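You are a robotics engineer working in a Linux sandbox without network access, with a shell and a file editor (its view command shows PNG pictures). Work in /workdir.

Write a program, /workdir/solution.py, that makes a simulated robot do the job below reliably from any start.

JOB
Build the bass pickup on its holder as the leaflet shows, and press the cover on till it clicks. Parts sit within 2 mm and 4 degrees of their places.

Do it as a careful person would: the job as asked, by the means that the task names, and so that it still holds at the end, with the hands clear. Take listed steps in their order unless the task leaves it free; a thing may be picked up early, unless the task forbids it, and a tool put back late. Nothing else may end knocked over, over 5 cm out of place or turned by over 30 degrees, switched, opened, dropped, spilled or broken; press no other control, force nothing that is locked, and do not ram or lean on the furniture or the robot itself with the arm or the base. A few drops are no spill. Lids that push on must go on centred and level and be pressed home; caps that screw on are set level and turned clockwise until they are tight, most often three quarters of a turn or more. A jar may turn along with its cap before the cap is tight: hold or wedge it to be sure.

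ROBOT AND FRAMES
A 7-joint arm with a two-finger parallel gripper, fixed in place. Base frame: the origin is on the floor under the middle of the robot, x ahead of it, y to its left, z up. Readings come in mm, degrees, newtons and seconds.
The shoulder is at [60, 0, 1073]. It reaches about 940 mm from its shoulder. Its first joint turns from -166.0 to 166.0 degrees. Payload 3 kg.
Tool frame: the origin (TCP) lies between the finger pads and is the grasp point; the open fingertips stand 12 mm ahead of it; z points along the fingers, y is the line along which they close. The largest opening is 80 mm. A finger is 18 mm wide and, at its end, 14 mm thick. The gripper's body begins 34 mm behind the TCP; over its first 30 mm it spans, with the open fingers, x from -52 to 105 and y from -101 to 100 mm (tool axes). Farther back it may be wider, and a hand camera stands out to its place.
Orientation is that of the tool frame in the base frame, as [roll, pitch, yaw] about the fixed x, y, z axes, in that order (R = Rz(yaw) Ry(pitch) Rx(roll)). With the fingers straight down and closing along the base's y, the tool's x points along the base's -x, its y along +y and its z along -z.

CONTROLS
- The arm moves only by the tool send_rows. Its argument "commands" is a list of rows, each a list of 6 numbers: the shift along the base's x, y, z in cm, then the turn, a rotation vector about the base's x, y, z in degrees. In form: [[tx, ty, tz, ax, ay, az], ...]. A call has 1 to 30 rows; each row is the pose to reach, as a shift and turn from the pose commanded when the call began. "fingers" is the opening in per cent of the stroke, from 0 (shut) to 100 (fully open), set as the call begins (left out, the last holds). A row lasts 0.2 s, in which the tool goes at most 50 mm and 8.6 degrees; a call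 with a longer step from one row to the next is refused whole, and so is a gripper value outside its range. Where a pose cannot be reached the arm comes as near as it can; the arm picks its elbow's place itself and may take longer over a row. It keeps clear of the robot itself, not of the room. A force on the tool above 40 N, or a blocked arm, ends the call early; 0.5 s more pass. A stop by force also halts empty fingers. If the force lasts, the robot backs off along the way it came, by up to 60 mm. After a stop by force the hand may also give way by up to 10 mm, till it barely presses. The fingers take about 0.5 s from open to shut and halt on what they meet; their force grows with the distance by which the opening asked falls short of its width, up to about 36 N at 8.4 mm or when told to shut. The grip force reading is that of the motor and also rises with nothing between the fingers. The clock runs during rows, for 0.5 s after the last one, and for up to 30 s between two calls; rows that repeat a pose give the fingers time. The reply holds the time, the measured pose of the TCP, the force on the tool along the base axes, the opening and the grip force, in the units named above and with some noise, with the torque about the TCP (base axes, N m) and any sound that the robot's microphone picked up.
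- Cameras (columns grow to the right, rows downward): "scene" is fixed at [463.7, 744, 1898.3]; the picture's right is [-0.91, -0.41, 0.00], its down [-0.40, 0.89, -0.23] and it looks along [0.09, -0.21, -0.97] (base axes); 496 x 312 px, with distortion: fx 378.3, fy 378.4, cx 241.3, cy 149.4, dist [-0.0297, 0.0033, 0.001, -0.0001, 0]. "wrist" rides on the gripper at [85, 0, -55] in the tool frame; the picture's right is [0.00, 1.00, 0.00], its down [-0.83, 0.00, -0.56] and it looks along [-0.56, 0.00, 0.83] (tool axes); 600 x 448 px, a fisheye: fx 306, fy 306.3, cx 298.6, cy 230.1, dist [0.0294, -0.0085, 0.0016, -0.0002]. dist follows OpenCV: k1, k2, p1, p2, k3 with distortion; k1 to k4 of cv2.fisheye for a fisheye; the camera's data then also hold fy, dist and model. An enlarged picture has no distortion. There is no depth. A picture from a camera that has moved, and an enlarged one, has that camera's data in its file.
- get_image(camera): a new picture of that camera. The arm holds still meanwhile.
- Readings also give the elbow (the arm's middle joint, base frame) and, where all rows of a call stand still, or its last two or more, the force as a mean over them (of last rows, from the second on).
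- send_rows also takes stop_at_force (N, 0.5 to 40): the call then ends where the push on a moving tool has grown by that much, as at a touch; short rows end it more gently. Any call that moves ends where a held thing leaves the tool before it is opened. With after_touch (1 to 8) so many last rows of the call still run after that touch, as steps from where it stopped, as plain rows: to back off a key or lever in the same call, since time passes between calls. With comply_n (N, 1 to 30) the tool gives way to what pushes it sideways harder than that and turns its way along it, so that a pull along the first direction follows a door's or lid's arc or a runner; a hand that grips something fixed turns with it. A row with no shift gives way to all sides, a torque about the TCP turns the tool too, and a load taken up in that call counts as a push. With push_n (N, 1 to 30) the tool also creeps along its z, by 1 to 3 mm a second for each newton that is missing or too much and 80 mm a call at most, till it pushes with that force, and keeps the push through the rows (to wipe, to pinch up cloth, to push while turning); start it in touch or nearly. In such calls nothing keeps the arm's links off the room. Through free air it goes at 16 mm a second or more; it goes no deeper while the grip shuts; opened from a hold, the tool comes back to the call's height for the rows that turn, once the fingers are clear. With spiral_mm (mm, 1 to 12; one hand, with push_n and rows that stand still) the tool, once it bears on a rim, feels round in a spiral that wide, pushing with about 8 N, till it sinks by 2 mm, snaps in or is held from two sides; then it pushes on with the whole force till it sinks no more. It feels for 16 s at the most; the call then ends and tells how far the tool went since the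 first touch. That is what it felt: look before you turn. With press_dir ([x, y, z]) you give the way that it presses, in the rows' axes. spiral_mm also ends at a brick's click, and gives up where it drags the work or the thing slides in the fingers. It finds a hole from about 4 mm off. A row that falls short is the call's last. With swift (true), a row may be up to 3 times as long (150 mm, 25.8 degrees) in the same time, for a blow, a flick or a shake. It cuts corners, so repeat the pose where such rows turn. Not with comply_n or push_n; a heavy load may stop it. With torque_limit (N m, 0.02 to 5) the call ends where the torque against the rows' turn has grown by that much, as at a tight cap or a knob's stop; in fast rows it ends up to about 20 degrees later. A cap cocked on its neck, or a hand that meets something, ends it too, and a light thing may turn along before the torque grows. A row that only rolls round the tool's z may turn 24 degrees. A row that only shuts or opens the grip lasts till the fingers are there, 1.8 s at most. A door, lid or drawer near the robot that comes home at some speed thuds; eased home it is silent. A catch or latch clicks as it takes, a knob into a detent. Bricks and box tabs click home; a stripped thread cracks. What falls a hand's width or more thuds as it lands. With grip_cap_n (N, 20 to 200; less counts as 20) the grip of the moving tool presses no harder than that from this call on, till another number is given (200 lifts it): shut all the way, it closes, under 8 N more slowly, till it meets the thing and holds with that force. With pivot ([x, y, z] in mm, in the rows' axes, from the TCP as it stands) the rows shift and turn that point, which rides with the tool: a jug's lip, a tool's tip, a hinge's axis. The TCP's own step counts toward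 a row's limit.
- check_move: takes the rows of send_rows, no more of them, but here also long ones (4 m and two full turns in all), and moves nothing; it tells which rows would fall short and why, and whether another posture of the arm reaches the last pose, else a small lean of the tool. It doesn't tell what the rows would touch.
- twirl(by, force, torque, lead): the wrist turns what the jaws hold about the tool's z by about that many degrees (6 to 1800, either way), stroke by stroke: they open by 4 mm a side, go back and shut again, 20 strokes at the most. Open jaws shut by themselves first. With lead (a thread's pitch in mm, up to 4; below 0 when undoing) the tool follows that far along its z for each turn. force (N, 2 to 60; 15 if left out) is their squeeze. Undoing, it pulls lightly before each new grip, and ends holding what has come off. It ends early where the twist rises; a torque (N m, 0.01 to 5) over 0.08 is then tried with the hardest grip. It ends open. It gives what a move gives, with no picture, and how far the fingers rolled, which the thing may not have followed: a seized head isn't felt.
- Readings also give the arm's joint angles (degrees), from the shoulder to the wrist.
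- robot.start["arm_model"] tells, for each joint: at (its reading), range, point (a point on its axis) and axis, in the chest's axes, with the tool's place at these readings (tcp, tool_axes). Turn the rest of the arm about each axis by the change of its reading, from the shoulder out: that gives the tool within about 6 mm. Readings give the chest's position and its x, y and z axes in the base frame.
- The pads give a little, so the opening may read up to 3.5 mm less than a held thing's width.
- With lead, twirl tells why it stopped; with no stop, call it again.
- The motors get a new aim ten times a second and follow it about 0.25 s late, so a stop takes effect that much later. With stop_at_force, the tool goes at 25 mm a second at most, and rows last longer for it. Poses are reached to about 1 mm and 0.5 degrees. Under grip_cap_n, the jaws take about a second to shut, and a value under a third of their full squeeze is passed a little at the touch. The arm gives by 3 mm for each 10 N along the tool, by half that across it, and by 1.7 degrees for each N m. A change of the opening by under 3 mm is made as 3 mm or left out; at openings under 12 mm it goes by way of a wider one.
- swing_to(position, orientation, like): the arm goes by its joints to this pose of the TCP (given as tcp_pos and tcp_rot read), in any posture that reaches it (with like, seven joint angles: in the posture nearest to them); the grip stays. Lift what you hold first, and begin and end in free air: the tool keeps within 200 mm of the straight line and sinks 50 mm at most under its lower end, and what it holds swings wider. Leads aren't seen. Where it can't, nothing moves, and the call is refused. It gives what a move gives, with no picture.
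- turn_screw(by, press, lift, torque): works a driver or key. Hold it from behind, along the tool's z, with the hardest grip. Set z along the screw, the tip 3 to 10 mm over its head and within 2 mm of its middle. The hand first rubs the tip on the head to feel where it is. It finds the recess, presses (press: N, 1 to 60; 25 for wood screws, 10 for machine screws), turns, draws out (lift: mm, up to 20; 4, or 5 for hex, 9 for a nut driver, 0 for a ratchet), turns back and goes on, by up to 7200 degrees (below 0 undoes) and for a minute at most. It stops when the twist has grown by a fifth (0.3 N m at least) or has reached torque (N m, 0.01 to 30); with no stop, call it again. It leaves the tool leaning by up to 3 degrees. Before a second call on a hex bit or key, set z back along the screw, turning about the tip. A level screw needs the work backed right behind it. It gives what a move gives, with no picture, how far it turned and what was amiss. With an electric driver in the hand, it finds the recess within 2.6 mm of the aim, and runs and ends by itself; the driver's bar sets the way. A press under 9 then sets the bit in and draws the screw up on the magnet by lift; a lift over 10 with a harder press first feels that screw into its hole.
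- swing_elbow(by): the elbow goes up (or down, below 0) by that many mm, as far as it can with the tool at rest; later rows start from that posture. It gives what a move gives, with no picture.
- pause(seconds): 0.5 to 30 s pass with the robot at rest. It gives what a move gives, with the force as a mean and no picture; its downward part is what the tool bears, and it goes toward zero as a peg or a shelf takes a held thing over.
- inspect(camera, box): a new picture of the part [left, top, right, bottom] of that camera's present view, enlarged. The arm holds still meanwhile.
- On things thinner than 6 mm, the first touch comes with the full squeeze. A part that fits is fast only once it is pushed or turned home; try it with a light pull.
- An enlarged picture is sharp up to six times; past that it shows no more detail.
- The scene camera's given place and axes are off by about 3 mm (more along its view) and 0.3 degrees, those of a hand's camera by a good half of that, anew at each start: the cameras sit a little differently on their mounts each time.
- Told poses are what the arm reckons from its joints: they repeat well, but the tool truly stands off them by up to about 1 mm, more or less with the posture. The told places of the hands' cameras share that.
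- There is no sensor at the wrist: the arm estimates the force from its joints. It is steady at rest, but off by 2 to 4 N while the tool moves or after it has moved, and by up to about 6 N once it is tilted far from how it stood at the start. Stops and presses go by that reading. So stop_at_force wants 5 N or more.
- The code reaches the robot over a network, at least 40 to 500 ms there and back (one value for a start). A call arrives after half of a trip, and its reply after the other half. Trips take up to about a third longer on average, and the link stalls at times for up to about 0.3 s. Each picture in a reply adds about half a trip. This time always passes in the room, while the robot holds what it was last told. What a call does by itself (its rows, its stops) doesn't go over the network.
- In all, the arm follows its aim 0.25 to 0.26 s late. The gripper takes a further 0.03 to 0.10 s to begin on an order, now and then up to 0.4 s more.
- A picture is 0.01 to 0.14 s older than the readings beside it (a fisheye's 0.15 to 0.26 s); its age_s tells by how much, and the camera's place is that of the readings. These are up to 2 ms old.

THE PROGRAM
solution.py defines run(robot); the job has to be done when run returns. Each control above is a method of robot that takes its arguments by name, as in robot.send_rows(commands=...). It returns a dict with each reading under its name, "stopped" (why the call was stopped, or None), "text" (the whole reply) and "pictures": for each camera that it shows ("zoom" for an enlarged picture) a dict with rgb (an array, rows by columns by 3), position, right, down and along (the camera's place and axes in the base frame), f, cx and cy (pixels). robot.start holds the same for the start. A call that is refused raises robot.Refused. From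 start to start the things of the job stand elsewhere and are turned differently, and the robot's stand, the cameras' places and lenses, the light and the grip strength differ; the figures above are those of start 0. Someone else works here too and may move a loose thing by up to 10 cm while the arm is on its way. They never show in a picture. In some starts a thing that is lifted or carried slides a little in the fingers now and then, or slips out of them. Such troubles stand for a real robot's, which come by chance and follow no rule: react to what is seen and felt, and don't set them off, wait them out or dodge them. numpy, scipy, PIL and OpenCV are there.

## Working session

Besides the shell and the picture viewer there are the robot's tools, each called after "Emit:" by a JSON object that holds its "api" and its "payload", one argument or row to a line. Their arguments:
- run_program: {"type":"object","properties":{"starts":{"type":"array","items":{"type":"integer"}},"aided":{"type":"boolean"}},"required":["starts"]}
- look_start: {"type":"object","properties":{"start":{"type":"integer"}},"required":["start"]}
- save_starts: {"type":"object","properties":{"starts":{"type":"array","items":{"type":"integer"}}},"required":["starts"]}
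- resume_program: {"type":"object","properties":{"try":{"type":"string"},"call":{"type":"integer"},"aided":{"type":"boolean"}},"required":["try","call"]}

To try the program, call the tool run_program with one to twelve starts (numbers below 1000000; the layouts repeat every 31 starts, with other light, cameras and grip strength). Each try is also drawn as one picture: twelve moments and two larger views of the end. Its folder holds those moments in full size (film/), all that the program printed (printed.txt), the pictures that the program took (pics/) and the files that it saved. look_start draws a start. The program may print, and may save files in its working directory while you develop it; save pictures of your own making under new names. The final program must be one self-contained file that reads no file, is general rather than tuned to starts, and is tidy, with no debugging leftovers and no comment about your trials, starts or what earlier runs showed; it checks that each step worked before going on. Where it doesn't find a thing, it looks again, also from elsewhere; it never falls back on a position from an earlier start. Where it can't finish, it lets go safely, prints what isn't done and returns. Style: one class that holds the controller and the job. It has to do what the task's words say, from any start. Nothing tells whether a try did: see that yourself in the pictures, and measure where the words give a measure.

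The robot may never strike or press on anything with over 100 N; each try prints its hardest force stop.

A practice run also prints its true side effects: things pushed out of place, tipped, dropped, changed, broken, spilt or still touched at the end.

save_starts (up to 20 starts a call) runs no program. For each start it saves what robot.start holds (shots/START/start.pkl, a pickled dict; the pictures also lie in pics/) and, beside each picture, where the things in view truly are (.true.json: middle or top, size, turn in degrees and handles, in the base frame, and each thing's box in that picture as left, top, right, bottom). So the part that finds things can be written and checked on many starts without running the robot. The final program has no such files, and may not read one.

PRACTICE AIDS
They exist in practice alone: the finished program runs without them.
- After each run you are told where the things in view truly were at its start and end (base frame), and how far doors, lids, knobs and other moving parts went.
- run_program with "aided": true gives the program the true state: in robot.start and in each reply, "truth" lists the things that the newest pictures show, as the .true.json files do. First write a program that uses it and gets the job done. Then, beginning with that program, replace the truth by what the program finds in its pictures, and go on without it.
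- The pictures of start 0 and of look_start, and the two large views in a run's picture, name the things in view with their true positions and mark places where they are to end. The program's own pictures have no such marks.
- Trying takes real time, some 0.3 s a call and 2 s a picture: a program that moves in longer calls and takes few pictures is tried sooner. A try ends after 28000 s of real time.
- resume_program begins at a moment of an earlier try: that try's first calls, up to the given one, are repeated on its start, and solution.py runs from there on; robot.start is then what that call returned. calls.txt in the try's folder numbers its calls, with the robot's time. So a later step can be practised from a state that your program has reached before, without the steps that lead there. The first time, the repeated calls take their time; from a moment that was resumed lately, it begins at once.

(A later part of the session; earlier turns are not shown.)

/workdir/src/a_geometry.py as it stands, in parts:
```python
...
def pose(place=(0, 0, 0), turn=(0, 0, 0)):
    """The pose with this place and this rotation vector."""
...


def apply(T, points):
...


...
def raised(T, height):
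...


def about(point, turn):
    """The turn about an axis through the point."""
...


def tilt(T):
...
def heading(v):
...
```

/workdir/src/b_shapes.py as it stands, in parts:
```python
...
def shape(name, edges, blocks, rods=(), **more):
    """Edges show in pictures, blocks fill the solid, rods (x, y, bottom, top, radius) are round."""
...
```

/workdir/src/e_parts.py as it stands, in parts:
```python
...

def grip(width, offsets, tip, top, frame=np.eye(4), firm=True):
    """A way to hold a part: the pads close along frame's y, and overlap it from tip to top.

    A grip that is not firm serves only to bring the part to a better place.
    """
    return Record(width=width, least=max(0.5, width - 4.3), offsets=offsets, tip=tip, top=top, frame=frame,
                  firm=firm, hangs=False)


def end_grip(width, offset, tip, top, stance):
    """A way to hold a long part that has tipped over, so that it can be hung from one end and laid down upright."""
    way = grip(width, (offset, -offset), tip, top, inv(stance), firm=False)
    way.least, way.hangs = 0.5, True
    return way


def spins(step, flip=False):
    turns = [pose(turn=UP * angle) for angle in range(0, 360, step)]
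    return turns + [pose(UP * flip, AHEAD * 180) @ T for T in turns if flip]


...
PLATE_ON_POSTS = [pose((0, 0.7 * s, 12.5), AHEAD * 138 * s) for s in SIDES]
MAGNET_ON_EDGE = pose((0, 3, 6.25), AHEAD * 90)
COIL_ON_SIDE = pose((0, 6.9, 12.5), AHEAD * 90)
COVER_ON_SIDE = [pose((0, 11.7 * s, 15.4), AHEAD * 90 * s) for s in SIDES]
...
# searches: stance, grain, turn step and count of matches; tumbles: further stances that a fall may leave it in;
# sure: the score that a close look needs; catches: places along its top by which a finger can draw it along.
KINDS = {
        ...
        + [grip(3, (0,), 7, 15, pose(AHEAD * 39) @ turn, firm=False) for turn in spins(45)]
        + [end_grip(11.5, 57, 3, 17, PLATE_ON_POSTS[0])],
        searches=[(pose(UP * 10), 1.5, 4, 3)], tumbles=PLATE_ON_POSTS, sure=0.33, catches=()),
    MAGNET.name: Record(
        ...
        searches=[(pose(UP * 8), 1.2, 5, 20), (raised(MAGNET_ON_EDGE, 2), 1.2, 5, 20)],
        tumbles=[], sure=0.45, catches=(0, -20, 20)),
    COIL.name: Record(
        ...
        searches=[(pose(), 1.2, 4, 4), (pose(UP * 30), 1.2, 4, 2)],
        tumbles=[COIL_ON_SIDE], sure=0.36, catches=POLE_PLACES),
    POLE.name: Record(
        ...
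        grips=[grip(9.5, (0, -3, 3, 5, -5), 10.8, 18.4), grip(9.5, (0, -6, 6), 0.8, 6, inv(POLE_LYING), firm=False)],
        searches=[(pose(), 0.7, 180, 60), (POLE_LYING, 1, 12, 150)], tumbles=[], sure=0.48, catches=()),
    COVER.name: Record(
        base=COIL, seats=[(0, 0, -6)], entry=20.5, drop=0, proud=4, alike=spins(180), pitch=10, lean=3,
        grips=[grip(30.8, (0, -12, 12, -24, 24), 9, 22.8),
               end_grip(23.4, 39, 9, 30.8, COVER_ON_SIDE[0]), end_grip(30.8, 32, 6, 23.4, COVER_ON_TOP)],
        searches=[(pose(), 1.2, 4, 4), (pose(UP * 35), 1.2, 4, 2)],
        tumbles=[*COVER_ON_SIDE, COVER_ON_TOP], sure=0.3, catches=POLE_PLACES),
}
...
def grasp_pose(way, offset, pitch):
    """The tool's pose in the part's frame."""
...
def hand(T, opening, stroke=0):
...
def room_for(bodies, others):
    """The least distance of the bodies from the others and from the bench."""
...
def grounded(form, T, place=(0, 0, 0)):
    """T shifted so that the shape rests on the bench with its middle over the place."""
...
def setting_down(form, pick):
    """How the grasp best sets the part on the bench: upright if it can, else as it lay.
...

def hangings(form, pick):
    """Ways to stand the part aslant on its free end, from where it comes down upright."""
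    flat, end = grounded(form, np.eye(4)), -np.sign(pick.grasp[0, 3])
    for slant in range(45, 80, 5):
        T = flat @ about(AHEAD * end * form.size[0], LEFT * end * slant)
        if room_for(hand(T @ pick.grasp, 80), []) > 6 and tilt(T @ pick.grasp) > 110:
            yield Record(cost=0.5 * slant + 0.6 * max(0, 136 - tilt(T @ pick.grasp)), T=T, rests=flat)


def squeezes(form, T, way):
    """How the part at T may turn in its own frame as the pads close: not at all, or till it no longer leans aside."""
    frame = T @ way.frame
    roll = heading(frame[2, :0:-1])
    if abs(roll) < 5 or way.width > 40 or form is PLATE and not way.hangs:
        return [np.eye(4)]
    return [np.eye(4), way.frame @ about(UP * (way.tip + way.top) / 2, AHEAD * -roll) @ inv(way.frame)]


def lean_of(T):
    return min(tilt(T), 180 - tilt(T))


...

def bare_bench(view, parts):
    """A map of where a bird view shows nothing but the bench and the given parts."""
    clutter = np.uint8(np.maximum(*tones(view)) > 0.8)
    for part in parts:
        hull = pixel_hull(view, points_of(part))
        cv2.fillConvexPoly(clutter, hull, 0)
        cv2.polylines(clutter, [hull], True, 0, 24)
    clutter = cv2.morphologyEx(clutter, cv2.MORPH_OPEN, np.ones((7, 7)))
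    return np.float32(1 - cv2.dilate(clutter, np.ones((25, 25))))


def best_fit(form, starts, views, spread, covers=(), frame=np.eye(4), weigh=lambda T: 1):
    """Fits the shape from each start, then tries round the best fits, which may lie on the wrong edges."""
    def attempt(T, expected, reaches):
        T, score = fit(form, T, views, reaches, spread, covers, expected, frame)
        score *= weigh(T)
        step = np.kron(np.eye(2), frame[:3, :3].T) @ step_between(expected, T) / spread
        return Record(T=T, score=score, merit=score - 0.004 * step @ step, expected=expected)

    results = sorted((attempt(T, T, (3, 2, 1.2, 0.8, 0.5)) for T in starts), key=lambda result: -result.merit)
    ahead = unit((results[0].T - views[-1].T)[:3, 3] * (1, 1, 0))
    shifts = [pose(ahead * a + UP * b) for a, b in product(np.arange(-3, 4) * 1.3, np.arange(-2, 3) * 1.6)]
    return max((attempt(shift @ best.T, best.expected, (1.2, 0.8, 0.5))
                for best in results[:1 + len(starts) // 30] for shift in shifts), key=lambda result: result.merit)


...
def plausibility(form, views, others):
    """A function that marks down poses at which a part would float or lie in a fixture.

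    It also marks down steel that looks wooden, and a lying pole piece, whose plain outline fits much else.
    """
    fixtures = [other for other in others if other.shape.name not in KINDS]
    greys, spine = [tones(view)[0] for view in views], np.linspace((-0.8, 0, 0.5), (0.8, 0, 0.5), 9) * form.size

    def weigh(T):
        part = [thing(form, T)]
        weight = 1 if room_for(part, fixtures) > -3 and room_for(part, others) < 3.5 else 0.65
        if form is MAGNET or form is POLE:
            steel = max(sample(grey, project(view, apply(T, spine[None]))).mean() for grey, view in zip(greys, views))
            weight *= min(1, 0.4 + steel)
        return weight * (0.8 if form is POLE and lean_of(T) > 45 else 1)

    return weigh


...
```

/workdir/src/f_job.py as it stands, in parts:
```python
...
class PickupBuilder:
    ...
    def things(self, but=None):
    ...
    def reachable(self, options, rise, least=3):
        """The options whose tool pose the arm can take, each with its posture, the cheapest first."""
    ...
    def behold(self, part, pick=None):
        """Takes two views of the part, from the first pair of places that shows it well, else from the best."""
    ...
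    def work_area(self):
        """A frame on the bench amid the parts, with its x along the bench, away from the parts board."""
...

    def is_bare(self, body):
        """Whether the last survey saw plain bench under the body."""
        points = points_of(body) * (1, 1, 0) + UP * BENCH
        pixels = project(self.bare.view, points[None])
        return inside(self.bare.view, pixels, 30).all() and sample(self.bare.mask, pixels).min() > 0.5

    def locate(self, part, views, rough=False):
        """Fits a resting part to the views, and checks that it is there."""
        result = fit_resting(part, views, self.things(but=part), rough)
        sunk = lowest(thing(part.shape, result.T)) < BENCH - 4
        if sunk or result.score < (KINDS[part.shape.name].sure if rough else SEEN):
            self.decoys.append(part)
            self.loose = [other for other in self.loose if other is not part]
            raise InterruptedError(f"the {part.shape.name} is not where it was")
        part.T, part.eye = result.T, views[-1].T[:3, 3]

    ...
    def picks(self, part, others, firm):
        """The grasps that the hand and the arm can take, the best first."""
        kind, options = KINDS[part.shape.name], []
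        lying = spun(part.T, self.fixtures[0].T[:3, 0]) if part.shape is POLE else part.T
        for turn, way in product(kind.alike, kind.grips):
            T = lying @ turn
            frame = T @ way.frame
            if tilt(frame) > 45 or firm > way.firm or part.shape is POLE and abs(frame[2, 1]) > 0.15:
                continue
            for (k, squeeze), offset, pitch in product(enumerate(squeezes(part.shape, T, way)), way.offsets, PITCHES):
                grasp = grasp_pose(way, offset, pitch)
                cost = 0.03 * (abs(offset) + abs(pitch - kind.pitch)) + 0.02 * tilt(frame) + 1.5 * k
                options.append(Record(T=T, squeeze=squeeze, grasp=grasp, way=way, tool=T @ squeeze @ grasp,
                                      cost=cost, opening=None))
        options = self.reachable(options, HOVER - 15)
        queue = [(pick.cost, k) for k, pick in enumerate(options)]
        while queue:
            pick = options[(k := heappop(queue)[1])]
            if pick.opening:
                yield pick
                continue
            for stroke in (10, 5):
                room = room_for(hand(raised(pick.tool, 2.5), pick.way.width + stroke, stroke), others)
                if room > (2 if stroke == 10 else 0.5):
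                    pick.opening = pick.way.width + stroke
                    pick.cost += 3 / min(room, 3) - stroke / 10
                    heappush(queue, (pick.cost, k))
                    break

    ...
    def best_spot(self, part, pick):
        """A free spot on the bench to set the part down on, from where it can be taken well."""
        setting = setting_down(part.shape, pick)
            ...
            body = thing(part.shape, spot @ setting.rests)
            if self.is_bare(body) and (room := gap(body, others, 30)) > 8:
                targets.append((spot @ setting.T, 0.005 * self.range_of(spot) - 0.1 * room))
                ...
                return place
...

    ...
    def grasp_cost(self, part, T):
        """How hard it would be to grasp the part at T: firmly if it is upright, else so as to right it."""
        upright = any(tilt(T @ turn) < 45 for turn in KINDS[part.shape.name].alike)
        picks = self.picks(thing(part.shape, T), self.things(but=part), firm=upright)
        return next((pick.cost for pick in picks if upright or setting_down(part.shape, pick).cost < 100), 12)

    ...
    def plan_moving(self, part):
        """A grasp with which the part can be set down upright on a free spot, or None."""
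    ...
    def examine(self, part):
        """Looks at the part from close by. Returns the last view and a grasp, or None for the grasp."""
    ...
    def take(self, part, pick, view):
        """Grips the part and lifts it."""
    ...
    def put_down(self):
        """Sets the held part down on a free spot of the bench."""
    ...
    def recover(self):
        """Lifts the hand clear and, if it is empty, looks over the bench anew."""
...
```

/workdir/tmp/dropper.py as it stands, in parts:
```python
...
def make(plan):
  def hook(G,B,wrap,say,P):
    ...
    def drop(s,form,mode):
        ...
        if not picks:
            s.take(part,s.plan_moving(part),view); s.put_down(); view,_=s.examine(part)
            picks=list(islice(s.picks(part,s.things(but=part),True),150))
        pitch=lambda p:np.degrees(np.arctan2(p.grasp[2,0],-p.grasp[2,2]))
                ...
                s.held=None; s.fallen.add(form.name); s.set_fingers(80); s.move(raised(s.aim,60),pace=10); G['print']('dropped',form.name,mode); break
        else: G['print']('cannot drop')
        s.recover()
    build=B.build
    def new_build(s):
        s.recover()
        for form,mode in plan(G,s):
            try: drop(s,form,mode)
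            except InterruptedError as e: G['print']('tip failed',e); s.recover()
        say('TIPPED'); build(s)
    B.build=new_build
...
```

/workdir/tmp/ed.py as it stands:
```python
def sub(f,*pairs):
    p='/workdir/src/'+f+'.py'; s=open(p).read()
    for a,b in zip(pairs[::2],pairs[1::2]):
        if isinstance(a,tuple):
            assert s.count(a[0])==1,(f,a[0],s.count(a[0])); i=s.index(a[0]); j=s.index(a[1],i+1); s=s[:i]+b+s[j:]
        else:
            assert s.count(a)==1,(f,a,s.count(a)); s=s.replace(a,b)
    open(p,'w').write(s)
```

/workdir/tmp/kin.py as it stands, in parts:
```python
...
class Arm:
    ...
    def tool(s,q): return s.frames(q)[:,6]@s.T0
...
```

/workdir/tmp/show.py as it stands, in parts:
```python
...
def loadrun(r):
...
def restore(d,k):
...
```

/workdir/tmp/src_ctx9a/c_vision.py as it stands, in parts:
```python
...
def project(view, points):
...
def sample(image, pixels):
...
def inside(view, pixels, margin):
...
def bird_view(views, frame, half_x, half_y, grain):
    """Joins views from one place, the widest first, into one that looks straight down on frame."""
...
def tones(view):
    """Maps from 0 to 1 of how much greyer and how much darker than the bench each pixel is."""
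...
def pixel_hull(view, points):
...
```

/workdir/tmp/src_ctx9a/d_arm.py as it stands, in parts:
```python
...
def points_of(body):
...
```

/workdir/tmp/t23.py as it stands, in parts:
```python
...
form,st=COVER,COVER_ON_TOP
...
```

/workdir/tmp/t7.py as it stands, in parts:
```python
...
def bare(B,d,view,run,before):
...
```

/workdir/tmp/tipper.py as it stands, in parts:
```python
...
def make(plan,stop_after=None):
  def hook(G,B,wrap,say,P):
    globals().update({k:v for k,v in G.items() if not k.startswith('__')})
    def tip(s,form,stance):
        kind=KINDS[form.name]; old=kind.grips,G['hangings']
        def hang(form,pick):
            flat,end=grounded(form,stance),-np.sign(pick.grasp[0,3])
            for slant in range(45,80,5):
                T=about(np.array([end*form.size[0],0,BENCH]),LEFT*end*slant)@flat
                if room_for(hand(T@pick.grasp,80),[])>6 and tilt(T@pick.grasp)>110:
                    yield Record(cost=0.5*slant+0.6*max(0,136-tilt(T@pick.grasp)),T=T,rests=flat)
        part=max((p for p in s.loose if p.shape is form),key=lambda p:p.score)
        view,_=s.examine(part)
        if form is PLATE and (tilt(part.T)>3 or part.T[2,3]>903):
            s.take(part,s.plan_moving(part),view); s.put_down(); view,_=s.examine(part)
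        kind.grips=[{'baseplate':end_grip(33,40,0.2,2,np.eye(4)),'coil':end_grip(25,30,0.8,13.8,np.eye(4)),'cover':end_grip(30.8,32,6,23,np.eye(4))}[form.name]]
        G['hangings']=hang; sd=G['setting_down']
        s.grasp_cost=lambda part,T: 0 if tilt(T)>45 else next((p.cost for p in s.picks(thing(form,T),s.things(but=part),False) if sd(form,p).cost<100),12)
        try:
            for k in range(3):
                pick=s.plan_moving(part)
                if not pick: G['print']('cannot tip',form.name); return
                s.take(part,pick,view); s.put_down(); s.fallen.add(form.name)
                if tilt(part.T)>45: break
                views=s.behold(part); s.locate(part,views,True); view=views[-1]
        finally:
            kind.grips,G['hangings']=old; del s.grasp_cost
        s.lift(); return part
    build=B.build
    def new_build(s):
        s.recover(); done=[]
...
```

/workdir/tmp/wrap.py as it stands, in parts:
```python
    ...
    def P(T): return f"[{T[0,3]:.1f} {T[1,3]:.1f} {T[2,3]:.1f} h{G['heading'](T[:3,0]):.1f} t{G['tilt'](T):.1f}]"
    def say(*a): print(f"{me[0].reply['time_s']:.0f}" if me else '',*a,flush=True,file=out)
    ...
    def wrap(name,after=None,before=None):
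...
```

```bash
cd /workdir; grep -E "!!|TOOK|TIPPED|SITS|survey|rest|held|plan|snd|stop" runs/043_start218/log.txt | sed -E 's/ pole\[[^]]*\][0-9.]*//g; s/ d \[[^]]*\]//' | cut -c1-200 | sed -n 5,62p
```

```text
68  fit#1 rest base v[8, 9] 0.64 [640.2 168.3 917.3 h175.8 t0.2] E [-0.2 -0.3  0.4]
74 TOOK baseplate w 15.8
85 !! dropped baseplate over
96 survey v10 cove[780.3 -93.2 900.1 h146.3 t0.1]0.32 coil[762.6 94.6 900.0 h76.3 t0.1]0.31 magn[717.9 121.5 900.0 h46.9 t0.0]0.38 base[827.4 0.9 912.5 h83.1 t138.2]0.20
96 plan st4 coil ('[762.9 95.9 915.1 h-103.6 t160.0]', 'w', 25, 'p', 20, 1.2, 35)
113  fit#2 rest coil v[14, 15] 0.52 [761.6 94.8 899.8 h76.2 t0.1] E [-0.7 -0.6 -0.5]
113 plan st5 coil ('[761.9 96.1 914.9 h-103.8 t160.0]', 'w', 25, 'p', 20, 0.6, 35)
141  fit#3 rest coil v[15, 16] 0.61 [761.8 94.6 900.0 h-103.6 t0.0] E [-0.5 -0.3 -0.3]
147 TOOK coil w 24.3
156 !! dropped coil side
174 survey v17 cove[779.8 -93.1 900.0 h146.4 t0.0]0.33 coil[866.8 -71.5 900.0 h131.1 t0.1]0.31 magn[717.6 121.5 900.0 h47.2 t0.0]0.39 base[825.9 1.6 912.5 h82.0 t138.1]0.21
174 plan st7 cover ('[780.4 -93.5 922.3 h146.4 t170.0]', 'w', 30.8, 'p', 10, 1.3, 40.8)
191  fit#4 rest cove v[21, 22] 0.53 [779.7 -94.0 898.9 h146.3 t0.2] E [-0.6 -0.4 -1.4]
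191 plan st8 cover ('[780.2 -94.4 921.3 h146.3 t170.2]', 'w', 30.8, 'p', 10, 0.8, 40.8)
229  fit#5 rest cove v[22, 23] 0.50 [779.0 -93.8 900.0 h146.5 t0.1] E [ 0.1 -0.2 -0.3]
235 TOOK cover w 30.0
235 !! cannot drop
237 TIPPED
237 !! put_down cover
241  fit#6 held cove v[24] 0.57 [747.9 -129.0 941.0 h115.2 t1.0] E [-0.6  0.4 -0.3]
248 plan st9 baseplate ('[833.3 58.8 916.4 h-98.0 t170.0]', 'w', 11.5, 'p', 10, 2.9, 21.5)
256  fit#7 rest base v[25, 26] 0.75 [825.4 1.0 912.5 h81.9 t138.8] E [0.7 0.3 0.4]
256 plan st10 baseplate ('[832.8 58.2 916.3 h-98.3 t169.9]', 'w', 11.5, 'p', 10, 3.0, 21.5)
294  fit#8 rest base v[26, 27] 0.71 [825.5 0.2 911.1 h-98.1 t139.2] E [-0.1  0.3 -1.1]
300 TOOK baseplate w 1.8
300 !! put_down baseplate
303  fit#9 held base v[28] 0.05 [797.1 75.2 953.3 h-84.9 t138.1] E [  0.5   1.6 -19.7]
311 plan st11 baseplate ('[791.1 134.2 917.6 h-84.9 t132.0]', 'w', 11.5, 'p', 48, 3.6, 21.5)
317  fit#10 rest base v[29, 30] 0.71 [789.4 75.1 912.4 h82.9 t138.2] E [-0.7  0.2  0.4]
317 plan st12 baseplate ('[796.0 133.9 917.8 h-97.3 t144.0]', 'w', 11.5, 'p', 36, 3.2, 21.5)
348  fit#11 rest base v[30, 31] 0.59 [789.8 75.4 914.0 h-97.3 t137.6] E [-1.2  0.3  2. ]
354 TOOK baseplate w 1.8
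354 !! put_down baseplate
361  fit#12 held base v[32] 0.08 [795.8 89.2 994.4 h115.2 t70.0] E [-16.8   4.4   5.2]
363   stop [ 802.3   65.7 1014.6] F [-1.5  0.   1.2] w 1.8 row 6: the force on the tool changed by as much as was asked
369 plan st13 baseplate ('[802.2 74.9 915.9 h-64.9 t170.0]', 'w', 16.9, 'p', 10, 1.5, 26.9)
378  fit#13 rest base v[33, 34] 0.54 [836.5 60.3 898.8 h156.8 t0.0] E [-1.4  0.1 -1.1]
378 plan st14 baseplate ('[816.3 68.9 914.8 h-23.2 t170.0]', 'w', 16.9, 'p', 10, 1.4, 26.9)
414  fit#14 rest base v[34, 35] 0.45 [836.7 59.8 900.5 h-23.2 t0.1] E [-0.6  0.7  0.6]
420 TOOK baseplate w 15.9
420   stop [747.5  32.5 971.2] F [1.9 0.4 5.8] w 0.0 ing left the tool
421 !! Trying again: the part slipped out of the fingers.
433 survey v36 cove[747.8 -123.1 900.0 h111.9 t0.0]0.16 coil[867.1 -72.8 900.0 h131.2 t0.0]0.32 magn[718.5 121.4 900.0 h46.8 t0.0]0.36 base[749.1 -119.8 934.5 h115.0 t138.0]0.18
433 plan st16 baseplate ('[723.4 -66.4 939.6 h-65.0 t132.0]', 'w', 11.5, 'p', 48, 4.1, 21.5)
450  fit#15 rest base v[40, 41] 0.42 [748.4 -128.8 918.9 h114.9 t180.0] E [134.7 -91.5   0.8]
450 plan st17 baseplate None
450 !! Trying again: the baseplate cannot be reached.
485 survey v42 cove[746.9 -127.8 900.0 h115.1 t0.1]0.34 coil[865.3 -72.6 900.0 h130.9 t0.0]0.27 magn[715.9 120.1 900.0 h47.0 t0.1]0.35 base[770.4 28.6 912.5 h129.1 t138.0]0.23
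485 plan st19 baseplate ('[807.3 -15.6 916.4 h129.1 t170.0]', 'w', 11.5, 'p', 10, 3.1, 21.5)
499  fit#16 rest base v[46, 47] 0.73 [773.3 32.2 901.3 h130.3 t1.2] E [-0.2 -0.7 -0.6]
499 plan st20 baseplate ('[788.0 14.4 917.8 h-50.0 t160.8]', 'w', 16.9, 'p', 19, 4.8, 21.9)
532  fit#17 rest base v[47, 48] 0.73 [773.4 32.2 901.6 h-49.7 t1.4] E [-0.4 -0.4 -0.3]
538 TOOK baseplate w 15.8
540  fit#18 held base v[49] 0.51 [669.5 14.3 948.4 h-45.3 t0.4] E [-0.5 -0.1 -0.5]
544  fit#20 held base v[50] 0.45 [691.3 33.4 933.8 h-44.9 t0.4] E [-0.8 -0.2 -1.1]
563  fit#22 rest base v[51] 0.59 [691.0 33.6 921.9 h-44.6 t0.1] E [-0.4  0.4 -0. ]
563 SITS baseplate True
563 plan st21 magnet ('[716.0 120.1 915.1 h-133.0 t160.1]', 'w', 12.5, 'p', 20, 0.9, 22.5)
```

```bash
cd /workdir; grep -E "!!|TOOK|TIPPED|SITS|survey|rest c|held cove|plan.*cove|snd|stop" runs/043_start227/log.txt | sed -E 's/ pole\[[^]]*\][0-9.]*//g; s/ d \[[^]]*\]//' | cut -c1-170 | awk '$1>130 && $1<1130' | grep -v "SITS pole"
```

```text
137 !! dropped coil side
147 survey v17 cove[402.6 343.9 900.0 h71.8 t0.0]0.36 coil[611.5 451.6 900.0 h47.2 t0.1]0.28 magn[417.1 177.4 917.0 h49.9 t0.0]0.24 base[373.4 471.0 900.0 h135.0 t0.0]0.2
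147 plan st7 cover ('[402.8 344.5 922.4 h-108.2 t170.0]', 'w', 30.8, 'p', 10, 0.9, 40.8)
162  fit#4 rest cove v[21, 22] 0.41 [402.6 344.1 901.2 h72.0 t0.1] E [-1.2  0.2  0.9]
162 plan st8 cover ('[402.7 344.7 923.6 h-108.0 t170.0]', 'w', 30.8, 'p', 10, 0.5, 40.8)
198  fit#5 rest cove v[22, 23] 0.52 [402.4 344.3 899.4 h-108.0 t0.1] E [-1.3 -0.  -0.9]
205 TOOK cover w 30.0
212 !! dropped cover side
220 survey v24 cove[590.4 535.6 923.5 h67.8 t179.9]0.36 coil[612.4 450.0 903.0 h47.1 t0.1]0.25 magn[417.7 175.5 917.0 h50.0 t0.0]0.34 base[375.4 469.9 900.0 h134.7 t0.0]0
220 TIPPED
278 TOOK baseplate w 15.9
301 SITS baseplate True
331 TOOK magnet w 11.6
346 SITS magnet True
352  fit#20 rest coil v[40, 41] 0.66 [610.7 451.9 901.4 h47.3 t0.0] E [-0.8  0.5  1.1]
384  fit#21 rest coil v[41, 42] 0.64 [610.5 451.8 901.0 h47.4 t0.0] E [0.2 0.9 0.7]
390 TOOK coil w 24.5
411  fit#26 rest coil v[45] 0.69 [489.2 316.3 930.9 h-90.0 t0.0] E [-1.3  1.2  0.6]
411 SITS coil True
444 TOOK pole piece w 8.0
491 TOOK pole piece w 7.8
538 TOOK pole piece w 8.0
586 TOOK pole piece w 8.0
601 plan st24 cover ('[577.4 503.8 920.7 h67.7 t132.1]', 'w', 30.8, 'p', 48, 3.3, 40.8)
611  fit#55 rest cove v[70, 71] 0.70 [587.4 536.7 922.6 h68.1 t178.9] E [ 0.3  1.  -1.1]
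611 plan st25 cover ('[574.5 504.9 920.2 h67.1 t132.7]', 'w', 30.8, 'p', 47, 2.7, 40.8)
647  fit#56 rest cove v[71, 72] 0.80 [587.4 536.7 922.7 h68.2 t180.0] E [ 0.5  0.9 -1. ]
652 TOOK cover w 30.2
652 !! put_down cover
664  fit#57 held cove v[73] 0.75 [388.2 420.5 984.7 h90.5 t75.0] E [-1.8 -0.8  0.7]
666   stop [388.3 414.3 978.5] F [1.9 1.3 3.6] w 30.2 row 6: the force on the tool changed by as much as was asked
672 plan st26 cover ('[388.2 387.0 922.3 h-89.9 t170.0]', 'w', 30.8, 'p', 10, 1.0, 40.8)
681  fit#58 rest cove v[74, 75] 0.74 [389.1 386.4 923.3 h90.9 t180.0] E [-1.4  0.1 -0.4]
681 plan st27 cover ('[388.5 421.0 920.0 h-89.1 t125.0]', 'w', 30.8, 'p', 55, 3.2, 40.8)
718  fit#59 rest cove v[75, 76] 0.90 [389.1 386.4 923.4 h-89.1 t180.0] E [-1.3  0.1 -0.3]
724 TOOK cover w 30.1
724 !! put_down cover
733  fit#60 held cove v[77] 0.81 [376.9 354.5 984.1 h-111.1 t75.0] E [-0.1  0.   0.2]
739 plan st28 cover ('[388.5 386.9 922.3 h-109.9 t170.0]', 'w', 30.8, 'p', 10, 1.1, 40.8)
750  fit#61 rest cove v[78, 79] 0.42 [365.5 372.8 930.0 h89.6 t160.5] E [-92.2 -18.9   7. ]
750 plan st29 cover ('[364.8 407.2 928.4 h-70.7 t130.8]', 'w', 30.8, 'p', 46, 3.3, 40.8)
788  fit#62 rest cove v[79, 80] 0.48 [365.2 372.1 929.1 h-90.8 t160.3] E [-92.6  13.4   6.1]
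792 !! Trying again: the fingers missed the cover.
803 survey v81 cove[348.4 280.0 923.4 h69.4 t179.9]0.35
803 plan st31 cover ('[336.2 247.6 920.1 h69.3 t125.0]', 'w', 30.8, 'p', 55, 4.0, 40.8)
818  fit#63 rest cove v[85, 86] 0.78 [348.2 280.1 923.6 h69.6 t179.9] E [ 0.2 -0.1 -0.1]
818 plan st32 cover ('[336.1 247.7 920.3 h69.6 t124.9]', 'w', 30.8, 'p', 55, 3.1, 40.8)
854  fit#64 rest cove v[86, 87] 0.92 [348.4 280.5 923.0 h69.5 t179.9] E [ 0.6 -0.2 -0.7]
860 TOOK cover w 30.1
860 !! put_down cover
868  fit#65 held cove v[88] 0.83 [388.1 420.4 984.1 h89.7 t74.8] E [-1.7  0.1  1.1]
869   stop [387.9 414.4 979.4] F [1.4 1.9 3.3] w 30.1 row 6: the force on the tool changed by as much as was asked
875 plan st33 cover ('[388.2 387.0 922.3 h-89.9 t170.0]', 'w', 30.8, 'p', 10, 1.0, 40.8)
884  fit#66 rest cove v[89, 90] 0.36 [362.4 403.7 924.5 h90.2 t159.4] E [ 98.1 -30.3   1.5]
884 plan st34 cover None
884 !! drag [ 27.8 -85.6   0. ] p 15 r20 room 50
934 survey v91 cove[388.0 502.6 923.4 h93.0 t180.0]0.35
934 plan st36 cover ('[386.2 536.8 920.6 h-87.0 t132.0]', 'w', 30.8, 'p', 48, 3.1, 40.8)
947  fit#67 rest cove v[95, 96] 0.71 [388.2 502.8 923.9 h93.0 t180.0] E [-0.8  0.2  0.2]
947 plan st37 cover ('[386.4 537.0 921.1 h-87.0 t132.0]', 'w', 30.8, 'p', 48, 2.7, 40.8)
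983  fit#68 rest cove v[96, 97] 0.87 [388.0 502.5 923.1 h-86.9 t180.0] E [-0.5  0.  -0.6]
988 TOOK cover w 30.1
988 !! put_down cover
998  fit#69 held cove v[98] 0.75 [376.6 354.8 984.0 h-109.1 t75.0] E [ 0.4 -0.6  1. ]
999   stop [379.1 360.1 978.9] F [2.3 0.4 0.1] w 30.1 row 6: the force on the tool changed by as much as was asked
1005 plan st38 cover ('[388.5 386.9 922.3 h-109.9 t170.0]', 'w', 30.8, 'p', 10, 1.1, 40.8)
1016  fit#70 rest cove v[99, 100] 0.32 [363.1 379.1 922.9 h90.2 t169.4] E [-98.9 -20.9  -0.6]
1016 plan st39 cover ('[362.5 413.4 920.1 h-78.3 t131.2]', 'w', 30.8, 'p', 48, 3.8, 35.8)
1052  fit#71 rest cove v[100, 101] 0.39 [368.3 383.1 921.7 h-89.8 t162.0] E [-104.1   17.6   -1.4]
1052 !! Trying again: the cover is not where it was.
1064 survey v102 cove[349.1 278.8 923.4 h63.4 t179.9]0.34
1064 plan st41 cover ('[333.6 247.9 920.1 h63.3 t125.0]', 'w', 30.8, 'p', 55, 3.8, 40.8)
1079  fit#72 rest cove v[106, 107] 0.69 [346.9 279.5 924.0 h63.5 t178.6] E [0.4 0.6 0.3]
1079 plan st42 cover ('[331.4 248.6 920.6 h61.5 t124.9]', 'w', 30.8, 'p', 55, 3.0, 40.8)
1114  fit#73 rest cove v[107, 108] 0.64 [346.6 278.9 924.2 h63.5 t178.4] E [-0.3  0.6  0.5]
1120 TOOK cover w 30.2
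1120 !! put_down cover
1129  fit#74 held cove v[109] 0.76 [388.6 422.3 984.0 h90.7 t74.9] E [-0.6 -0.4  1. ]
```

```bash
cd /workdir/tmp; python3 - <<'EOF'
from ed import sub
sub('e_parts',
('def grip(width','def spins'),'''def grip(width, offsets, tip, top, frame=np.eye(4), firm=True):
    """A way to hold a part: the pads close along frame's y, and overlap it from tip to top.

    A grip that is not firm serves only to bring the part to a better place.
    """
    return Record(width=width, least=max(0.5, width - 4.3), offsets=offsets, tip=tip, top=top, frame=frame,
                  firm=firm, hangs=False)


def end_grip(width, offset, tip, top, stance, lands=np.eye(4)):
    """A way to hang a part that has tipped over from one end, and to lay it down rolled by a quarter turn."""
    way = grip(width, (offset, -offset), tip, top, inv(stance), firm=False)
    way.least, way.hangs, way.lands = 0.5, True, lands
    return way


''',
'''MAGNET_ON_EDGE = pose((0, 3, 6.25), AHEAD * 90)
''','''PLATE_ON_EDGE = [pose((0, s, 16.5), AHEAD * 90 * s) for s in SIDES]
MAGNET_ON_EDGE = pose((0, 3, 6.25), AHEAD * 90)
''',
'''        + [end_grip(11.5, 57, 3, 17, PLATE_ON_POSTS[0])],''','''        + [end_grip(11.5, 56, 8.5, 24.5, PLATE_ON_EDGE[0])],''',
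'''PLATE_ON_EDGE = [pose((0, s, 16.5), AHEAD * 90 * s) for s in SIDES]''','''PLATE_ON_EDGE = pose((0, 1, 16.5), AHEAD * 90)''',
'''PLATE_ON_EDGE[0])],''','''PLATE_ON_EDGE)],''',
'''        grips=[grip(30.8, (0, -12, 12, -24, 24), 9, 22.8),
               end_grip(23.4, 39, 9, 30.8, COVER_ON_SIDE[0]), end_grip(30.8, 32, 6, 23.4, COVER_ON_TOP)],''',
'''        grips=[grip(30.8, (0, -12, 12, -24, 24), 9, 22.8), end_grip(23.4, 39, 9, 30.8, COVER_ON_SIDE[0])]
        + [end_grip(30.8, 32, 6, 23.4, COVER_ON_TOP, side) for side in COVER_ON_SIDE],''',
('def hangings(','def squeezes'),'''def hangings(form, pick):
    """Ways to stand the part aslant on its free end, from where it comes down in a better stance."""
    flat, end = grounded(form, pick.way.lands), -np.sign(pick.grasp[0, 3])
    for slant in (40, 45, 50, 55, 60):
        T = about(AHEAD * end * form.size[0] + UP * BENCH, LEFT * end * slant) @ flat
        if room_for(hand(T @ pick.grasp, 80), []) > 6 and tilt(T @ pick.grasp) > 110:
            yield Record(cost=0.5 * slant + 0.6 * max(0, 136 - tilt(T @ pick.grasp)), T=T, rests=flat)


''',
('def bare_bench(','def best_fit'),'''def bare_bench(view, parts):
    """A map of how many pixels each spot of a bird view lies from anything but the bench and the given parts."""
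    clutter = np.uint8(np.maximum(*tones(view)) > 0.8)
    for part in parts:
        hull = pixel_hull(view, points_of(part))
        cv2.fillConvexPoly(clutter, hull, 0)
        cv2.polylines(clutter, [hull], True, 0, 24)
    clutter = cv2.morphologyEx(clutter, cv2.MORPH_OPEN, np.ones((7, 7)))
    return cv2.distanceTransform(1 - clutter, cv2.DIST_C, 3)


''',
('    It also marks down steel','    fixtures = [other'),'''    It also marks down steel that looks wooden, and a part that has tipped over, whose plain outline fits much else.
    """
''',
'''        return weight * (0.8 if form is POLE and lean_of(T) > 45 else 1)''','''        return weight * (1 if is_upright(form, T) else KINDS[form.name].doubt)''',
'''def lean_of(T):''','''def is_upright(form, T):
    return any(tilt(T @ turn) < 45 for turn in KINDS[form.name].alike)


def lean_of(T):''',
'''# sure: the score that a close look needs; catches: places along its top by which a finger can draw it along.''',
'''# sure: the score that a close look needs; doubt: the share of its score that counts if it has tipped over;
# catches: places along its top by which a finger can draw it along.''',
'sure=0.33, catches','sure=0.33, doubt=0.65, catches',
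'sure=0.45, catches','sure=0.45, doubt=1, catches',
'sure=0.36, catches','sure=0.36, doubt=0.8, catches',
'''        searches=[(pose(), 0.7, 180, 60), (POLE_LYING, 1, 12, 150)], tumbles=[], sure=0.48, catches=()),''','''        searches=[(pose(), 0.7, 180, 60), (POLE_LYING, 1, 12, 150)], tumbles=[], sure=0.48, doubt=0.8, catches=()),''',
'sure=0.3, catches','sure=0.3, doubt=0.6, catches',
)
sub('f_job',
('    def is_bare(','    def locate'),'''    def is_bare(self, body, wide=False):
        """Whether the last survey saw plain bench under the body and round it."""
        points = points_of(body) * (1, 1, 0) + UP * BENCH
        pixels = project(self.bare.view, points[None])
        return inside(self.bare.view, pixels, 30).all() and sample(self.bare.mask, pixels).min() > 12.5 + 60 * wide

''',
'''            if tilt(frame) > 45 or firm''','''            if tilt(frame) > 45 + 10 * way.hangs or firm''',
'''            if self.is_bare(body) and (room''','''            if self.is_bare(body, wide=pick.way.hangs) and (room''',
'''        upright = any(tilt(T @ turn) < 45 for turn in KINDS[part.shape.name].alike)
''','''        upright = is_upright(part.shape, T)
''')
EOF
cat t23.py
```

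```text
from show import *
d,view=loadrun('037_start217'); B=restore(d,0)
v=[view(3+j) for j in range(4)]; bird=bird_view(v,B.work_area(),330,180,0.5); B.bare=Record(view=bird,mask=bare_bench(bird,B.loose))
form,st=COVER,COVER_ON_TOP
part=[p for p in B.loose if p.shape is form][0]
part.T=grounded(form,pose(turn=UP*30)@st,np.array([690,470,0])); B.loose=[part]
for pick in B.picks(part,B.things(but=part),False):
    s=setting_down(form,pick)
    if s.cost<100:
        print(round(180-tilt(pick.tool)),pick.grasp[0,3].round(),pick.cost,s.cost,pick.posture.round())
        pl=B.best_spot(part,pick); print(pl and pl.posture.round())
print([ (round(180-tilt(p.tool)),round(p.grasp[0,3])) for p in B.picks(part,B.things(but=part),False)])
```

```bash
cd /workdir/tmp; cat > t25.py <<'EOF'
from show import *
from multiprocessing import Pool
cv2.setNumThreads(1)
def one(run):
    d,view=loadrun(run); B=restore(d,0); out=[]
    k=next(i for i,v in enumerate(d['views']) if v['time']>=d['states'][0]['time']-0.01)-3
    bird=bird_view([view(k+j) for j in range(4)],B.work_area(),330,180,0.5); B.bare=Record(view=bird,mask=bare_bench(bird,B.loose))
    loose=B.loose; rng=np.random.default_rng(1)
    for form,st in ((PLATE,PLATE_ON_POSTS[0]),(COIL,COIL_ON_SIDE),(COVER,COVER_ON_SIDE[1]),(COVER,COVER_ON_TOP)):
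        part=[p for p in loose if p.shape is form][0]; T0=part.T
        B.loose=[p for p in loose if p is part or form is PLATE or (form is COIL and p.shape in (POLE,COVER))] if 0 else [p for p in loose if p is part or form is PLATE or (form is COIL and (p.shape is POLE or p.shape is COVER))]
        while True:
            part.T=grounded(form,pose(turn=UP*rng.uniform(0,360))@st,apply(B.work_area(),np.r_[rng.uniform(-100,150),rng.uniform(-100,100),0]))
            if B.is_bare(part) and gap(part,B.things(but=part))>10: break
        c=time.time(); pick=B.plan_moving(part); s=pick and setting_down(form,pick)
        out.append(f"{form.name[:4]}{tilt(st):.0f}:"+(f"c{s.cost:.0f} sl{np.degrees(np.arcsin(abs(s.T[2,0]))):.0f} p{180-tilt(pick.tool):.0f}/{180-tilt(s.T@pick.grasp):.0f}" if pick else 'none')+f' {time.time()-c:.0f}s')
        part.T=T0
    return run,out
if __name__=='__main__':
    for r in Pool(2).imap(one,[f'037_start{s}' for s in range(217,229)]): print(r[0][-3:],' | '.join(r[1]),flush=True)
EOF
timeout 570 python3 t25.py
```

```text
217 base138:none 0s | coil90:c100 sl0 p28/28 1s | cove90:c38 sl50 p32/66 1s | cove180:none 0s
218 base138:none 0s | coil90:c41 sl60 p32/63 2s | cove90:c42 sl55 p27/68 1s | cove180:c34 sl50 p43/59 1s
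219 base138:none 0s | coil90:c38 sl55 p36/61 1s | cove90:c37 sl50 p36/63 1s | cove180:c42 sl55 p28/67 1s
220 base138:none 0s | coil90:c38 sl55 p36/61 1s | cove90:c38 sl50 p32/66 1s | cove180:c42 sl55 p28/67 1s
221 base138:none 0s | coil90:c35 sl55 p43/56 1s | cove90:c38 sl50 p32/66 1s | cove180:c40 sl55 p32/64 1s
222 base138:none 0s | coil90:c38 sl55 p36/61 1s | cove90:c38 sl50 p32/66 1s | cove180:c37 sl50 p36/63 1s
223 base138:none 0s | coil90:c100 sl0 p36/36 1s | cove90:c38 sl50 p32/66 1s | cove180:none 0s
224 base138:none 0s | coil90:c35 sl55 p43/56 1s | cove90:c38 sl50 p32/66 1s | cove180:c42 sl55 p28/67 1s
225 base138:none 0s | coil90:c38 sl55 p36/61 1s | cove90:none 0s | cove180:c42 sl55 p28/67 2s
226 base138:none 0s | coil90:c100 sl0 p20/20 1s | cove90:c38 sl50 p32/66 1s | cove180:c34 sl50 p43/59 1s
227 base138:none 0s | coil90:c38 sl55 p36/61 1s | cove90:c29 sl45 p55/55 1s | cove180:c29 sl45 p55/55 1s
228 base138:none 0s | coil90:c41 sl60 p32/63 1s | cove90:c100 sl0 p32/32 1s | cove180:c42 sl55 p28/67 1s
```

```bash
cd /workdir/tmp; cat > t26.py <<'EOF'
from show import *
d,view=loadrun('037_start219'); B=restore(d,0)
k=next(i for i,v in enumerate(d['views']) if v['time']>=d['states'][0]['time']-0.01)-3
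bird=bird_view([view(k+j) for j in range(4)],B.work_area(),330,180,0.5); B.bare=Record(view=bird,mask=bare_bench(bird,B.loose))
form,st=PLATE,PLATE_ON_POSTS[0]
part=[p for p in B.loose if p.shape is form][0]
part.T=grounded(form,pose(turn=UP*30)@st,apply(B.work_area(),np.r_[120,0,0])); B.loose=[part]
print(part.T.round(1))
for pick in B.picks(part,B.things(but=part),False):
    s=setting_down(form,pick)
    print(round(180-tilt(pick.tool)),pick.grasp[0,3].round(),pick.tool[:3,3].round(),round(pick.cost,1),s.cost,bool(B.best_spot(part,pick)))
EOF
python3 t26.py
```

```text
[[ 9.000e-01  4.000e-01  3.000e-01  6.634e+02]
 [ 5.000e-01 -6.000e-01 -6.000e-01  4.658e+02]
 [ 0.000e+00  7.000e-01 -7.000e-01  9.125e+02]
 [ 0.000e+00  0.000e+00  0.000e+00  1.000e+00]]
```

```bash
cd /workdir/tmp; cat >> t26.py <<'EOF'
way=KINDS['baseplate'].grips[-1]; print(way.frame.round(1),way.hangs,tilt(part.T@way.frame))
for sq in squeezes(PLATE,part.T,way):
  for off in way.offsets:
    tool=part.T@sq@grasp_pose(way,off,20); print(tool[:3,3].round(),tilt(tool),room_for(hand(raised(tool,2.5),21.5,10),B.things(but=part)),len(B.reachable([Record(tool=tool,cost=0)],40)))
EOF
python3 t26.py | tail -9
```

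```text
 [ 5.000e-01 -6.000e-01 -6.000e-01  4.658e+02]
 [ 0.000e+00  7.000e-01 -7.000e-01  9.125e+02]
 [ 0.000e+00  0.000e+00  0.000e+00  1.000e+00]]
[[  1.    0.    0.    0. ]
 [  0.    0.    1.  -16.5]
 [ -0.   -1.    0.    1. ]
 [  0.    0.    0.    1. ]] True 47.99999999999999
[714. 489. 916.] 128.9599562048124 -39.36639399609396 0
[617. 433. 916.] 128.9599562048124 -39.36639399609396 0
```

```bash
cd /workdir/tmp; python3 - <<'EOF'
from ed import sub
sub('e_parts','roll = heading(frame[2, :0:-1])','roll = heading(frame[2, [2, 1]])')
EOF
python3 t26.py | tail -22;  timeout 570 python3 t25.py | cut -c1-40
```

```text
 [ 0.000e+00  7.000e-01 -7.000e-01  9.125e+02]
 [ 0.000e+00  0.000e+00  0.000e+00  1.000e+00]]
10 -57.0 [615. 437. 917.] 5.5 100 True
0 -56.0 [615. 437. 916.] 5.7 100 True
20 -57.0 [614. 437. 918.] 5.8 100 True
10 -55.0 [616. 438. 917.] 6.2 100 True
28 -57.0 [614. 436. 919.] 6.3 39.95329104801482 True
10 55.0 [712. 493. 917.] 6.4 100 True
28 55.0 [711. 492. 919.] 6.4 100 True
20 55.0 [711. 493. 918.] 6.4 100 True
36 54.0 [711. 492. 919.] 7.1 100 True
36 -58.0 [614. 436. 919.] 7.3 35.36471763272999 True
20 -55.0 [616. 438. 918.] 7.4 100 True
43 54.0 [710. 492. 919.] 7.4 100 True
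[[  1.    0.    0.    0. ]
 [  0.    0.    1.  -16.5]
 [ -0.   -1.    0.    1. ]
 [  0.    0.    0.    1. ]] True 47.99999999999999
[714. 489. 916.] 128.9599562048124 -39.36639399609396 0
[617. 433. 916.] 128.9599562048124 -39.36639399609396 0
[711. 493. 918.] 160.0 6.2837998303983795 1
[614. 437. 918.] 160.0 3.3075140952466224 1
217 base138:c40 sl50 p27/70 1s | coil90:
218 base138:c31 sl45 p48/58 1s | coil90:
219 base138:c100 sl0 p10/10 1s | coil90:
220 base138:c37 sl45 p32/68 1s | coil90:
221 base138:c100 sl0 p10/10 1s | coil90:
222 base138:c40 sl50 p27/70 1s | coil90:
223 base138:c40 sl50 p27/70 1s | coil90:
224 base138:c100 sl0 p10/10 1s | coil90:
225 base138:c100 sl0 p10/10 1s | coil90:
226 base138:c40 sl50 p27/70 1s | coil90:
227 base138:c35 sl45 p36/65 1s | coil90:
228 base138:c37 sl45 p32/68 1s | coil90:
```

```bash
cd /workdir/tmp; python3 - <<'EOF'
s=open('dropper.py').read()
s=s.replace('''            s.take(part,s.plan_moving(part),view); s.put_down(); view,_=s.examine(part)
''','''            if not (pick:=s.plan_moving(part)): G['print']('cannot drop'); return
            s.take(part,pick,view); s.put_down(); view,_=s.examine(part)
''')
s=s.replace('''        else: G['print']('cannot drop')
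''','''        else: G['print']('cannot drop'); s.put_down()
''')
s=s.replace('''    build=B.build
''','''    def tip(s,form,stance):
        kind=KINDS[form.name]; old=kind.grips
        part=max((p for p in s.loose if p.shape is form),key=lambda p:p.score)
        view,_=s.examine(part)
        kind.grips=[{'coil':end_grip(25,30,0.8,13.8,np.eye(4),stance),'cover':end_grip(30.8,32,6,23,np.eye(4),stance)}[form.name]]
        s.grasp_cost=lambda part,T: 0 if tilt(T)>45 else 12
        try:
            pick=s.plan_moving(part)
            if not pick: G['print']('cannot tip',form.name); return
            s.take(part,pick,view); s.put_down(); s.fallen.add(form.name)
        finally:
            kind.grips=old; del s.grasp_cost
        s.recover()
    def right(s,form):
        for k in range(6):
            try:
                parts=[p for p in s.loose if p.shape is form]
                if not parts: raise InterruptedError('not found')
                part=max(parts,key=lambda p:p.score)
                s.locate(part,views:=s.behold(part),True)
                if is_upright(form,part.T): G['print']('UPRIGHT',form.name,k); return
                pick=s.plan_moving(part); say('pick',pick and (P(pick.tool),setting_down(form,pick).cost))
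                if not pick: G['print']('no pick'); return
                s.take(part,pick,views[-1]); s.put_down()
            except InterruptedError as e: G['print']('again',e); s.recover()
    build=B.build
''')
s=s.replace('''            try: drop(s,form,mode)
''','''            try: (drop if isinstance(mode,str) else tip)(s,form,mode); form.name in s.fallen and right(s,form)
''').replace("say('TIPPED'); build(s)","say('TIPPED')")
open('dropper.py','w').write(s)
EOF
cat > /workdir/solution.py <<'EOF'
import sys
sys.path.insert(0, '/workdir/tmp')
import wrap, dropper
def plan(G,s):
    return [(G['PLATE'],'over'),(G['COIL'],G['COIL_ON_SIDE']),(G['COVER'],'side')]
def run(robot): wrap.run(robot,dropper.make(plan))
EOF
```

```text
(no output)
```

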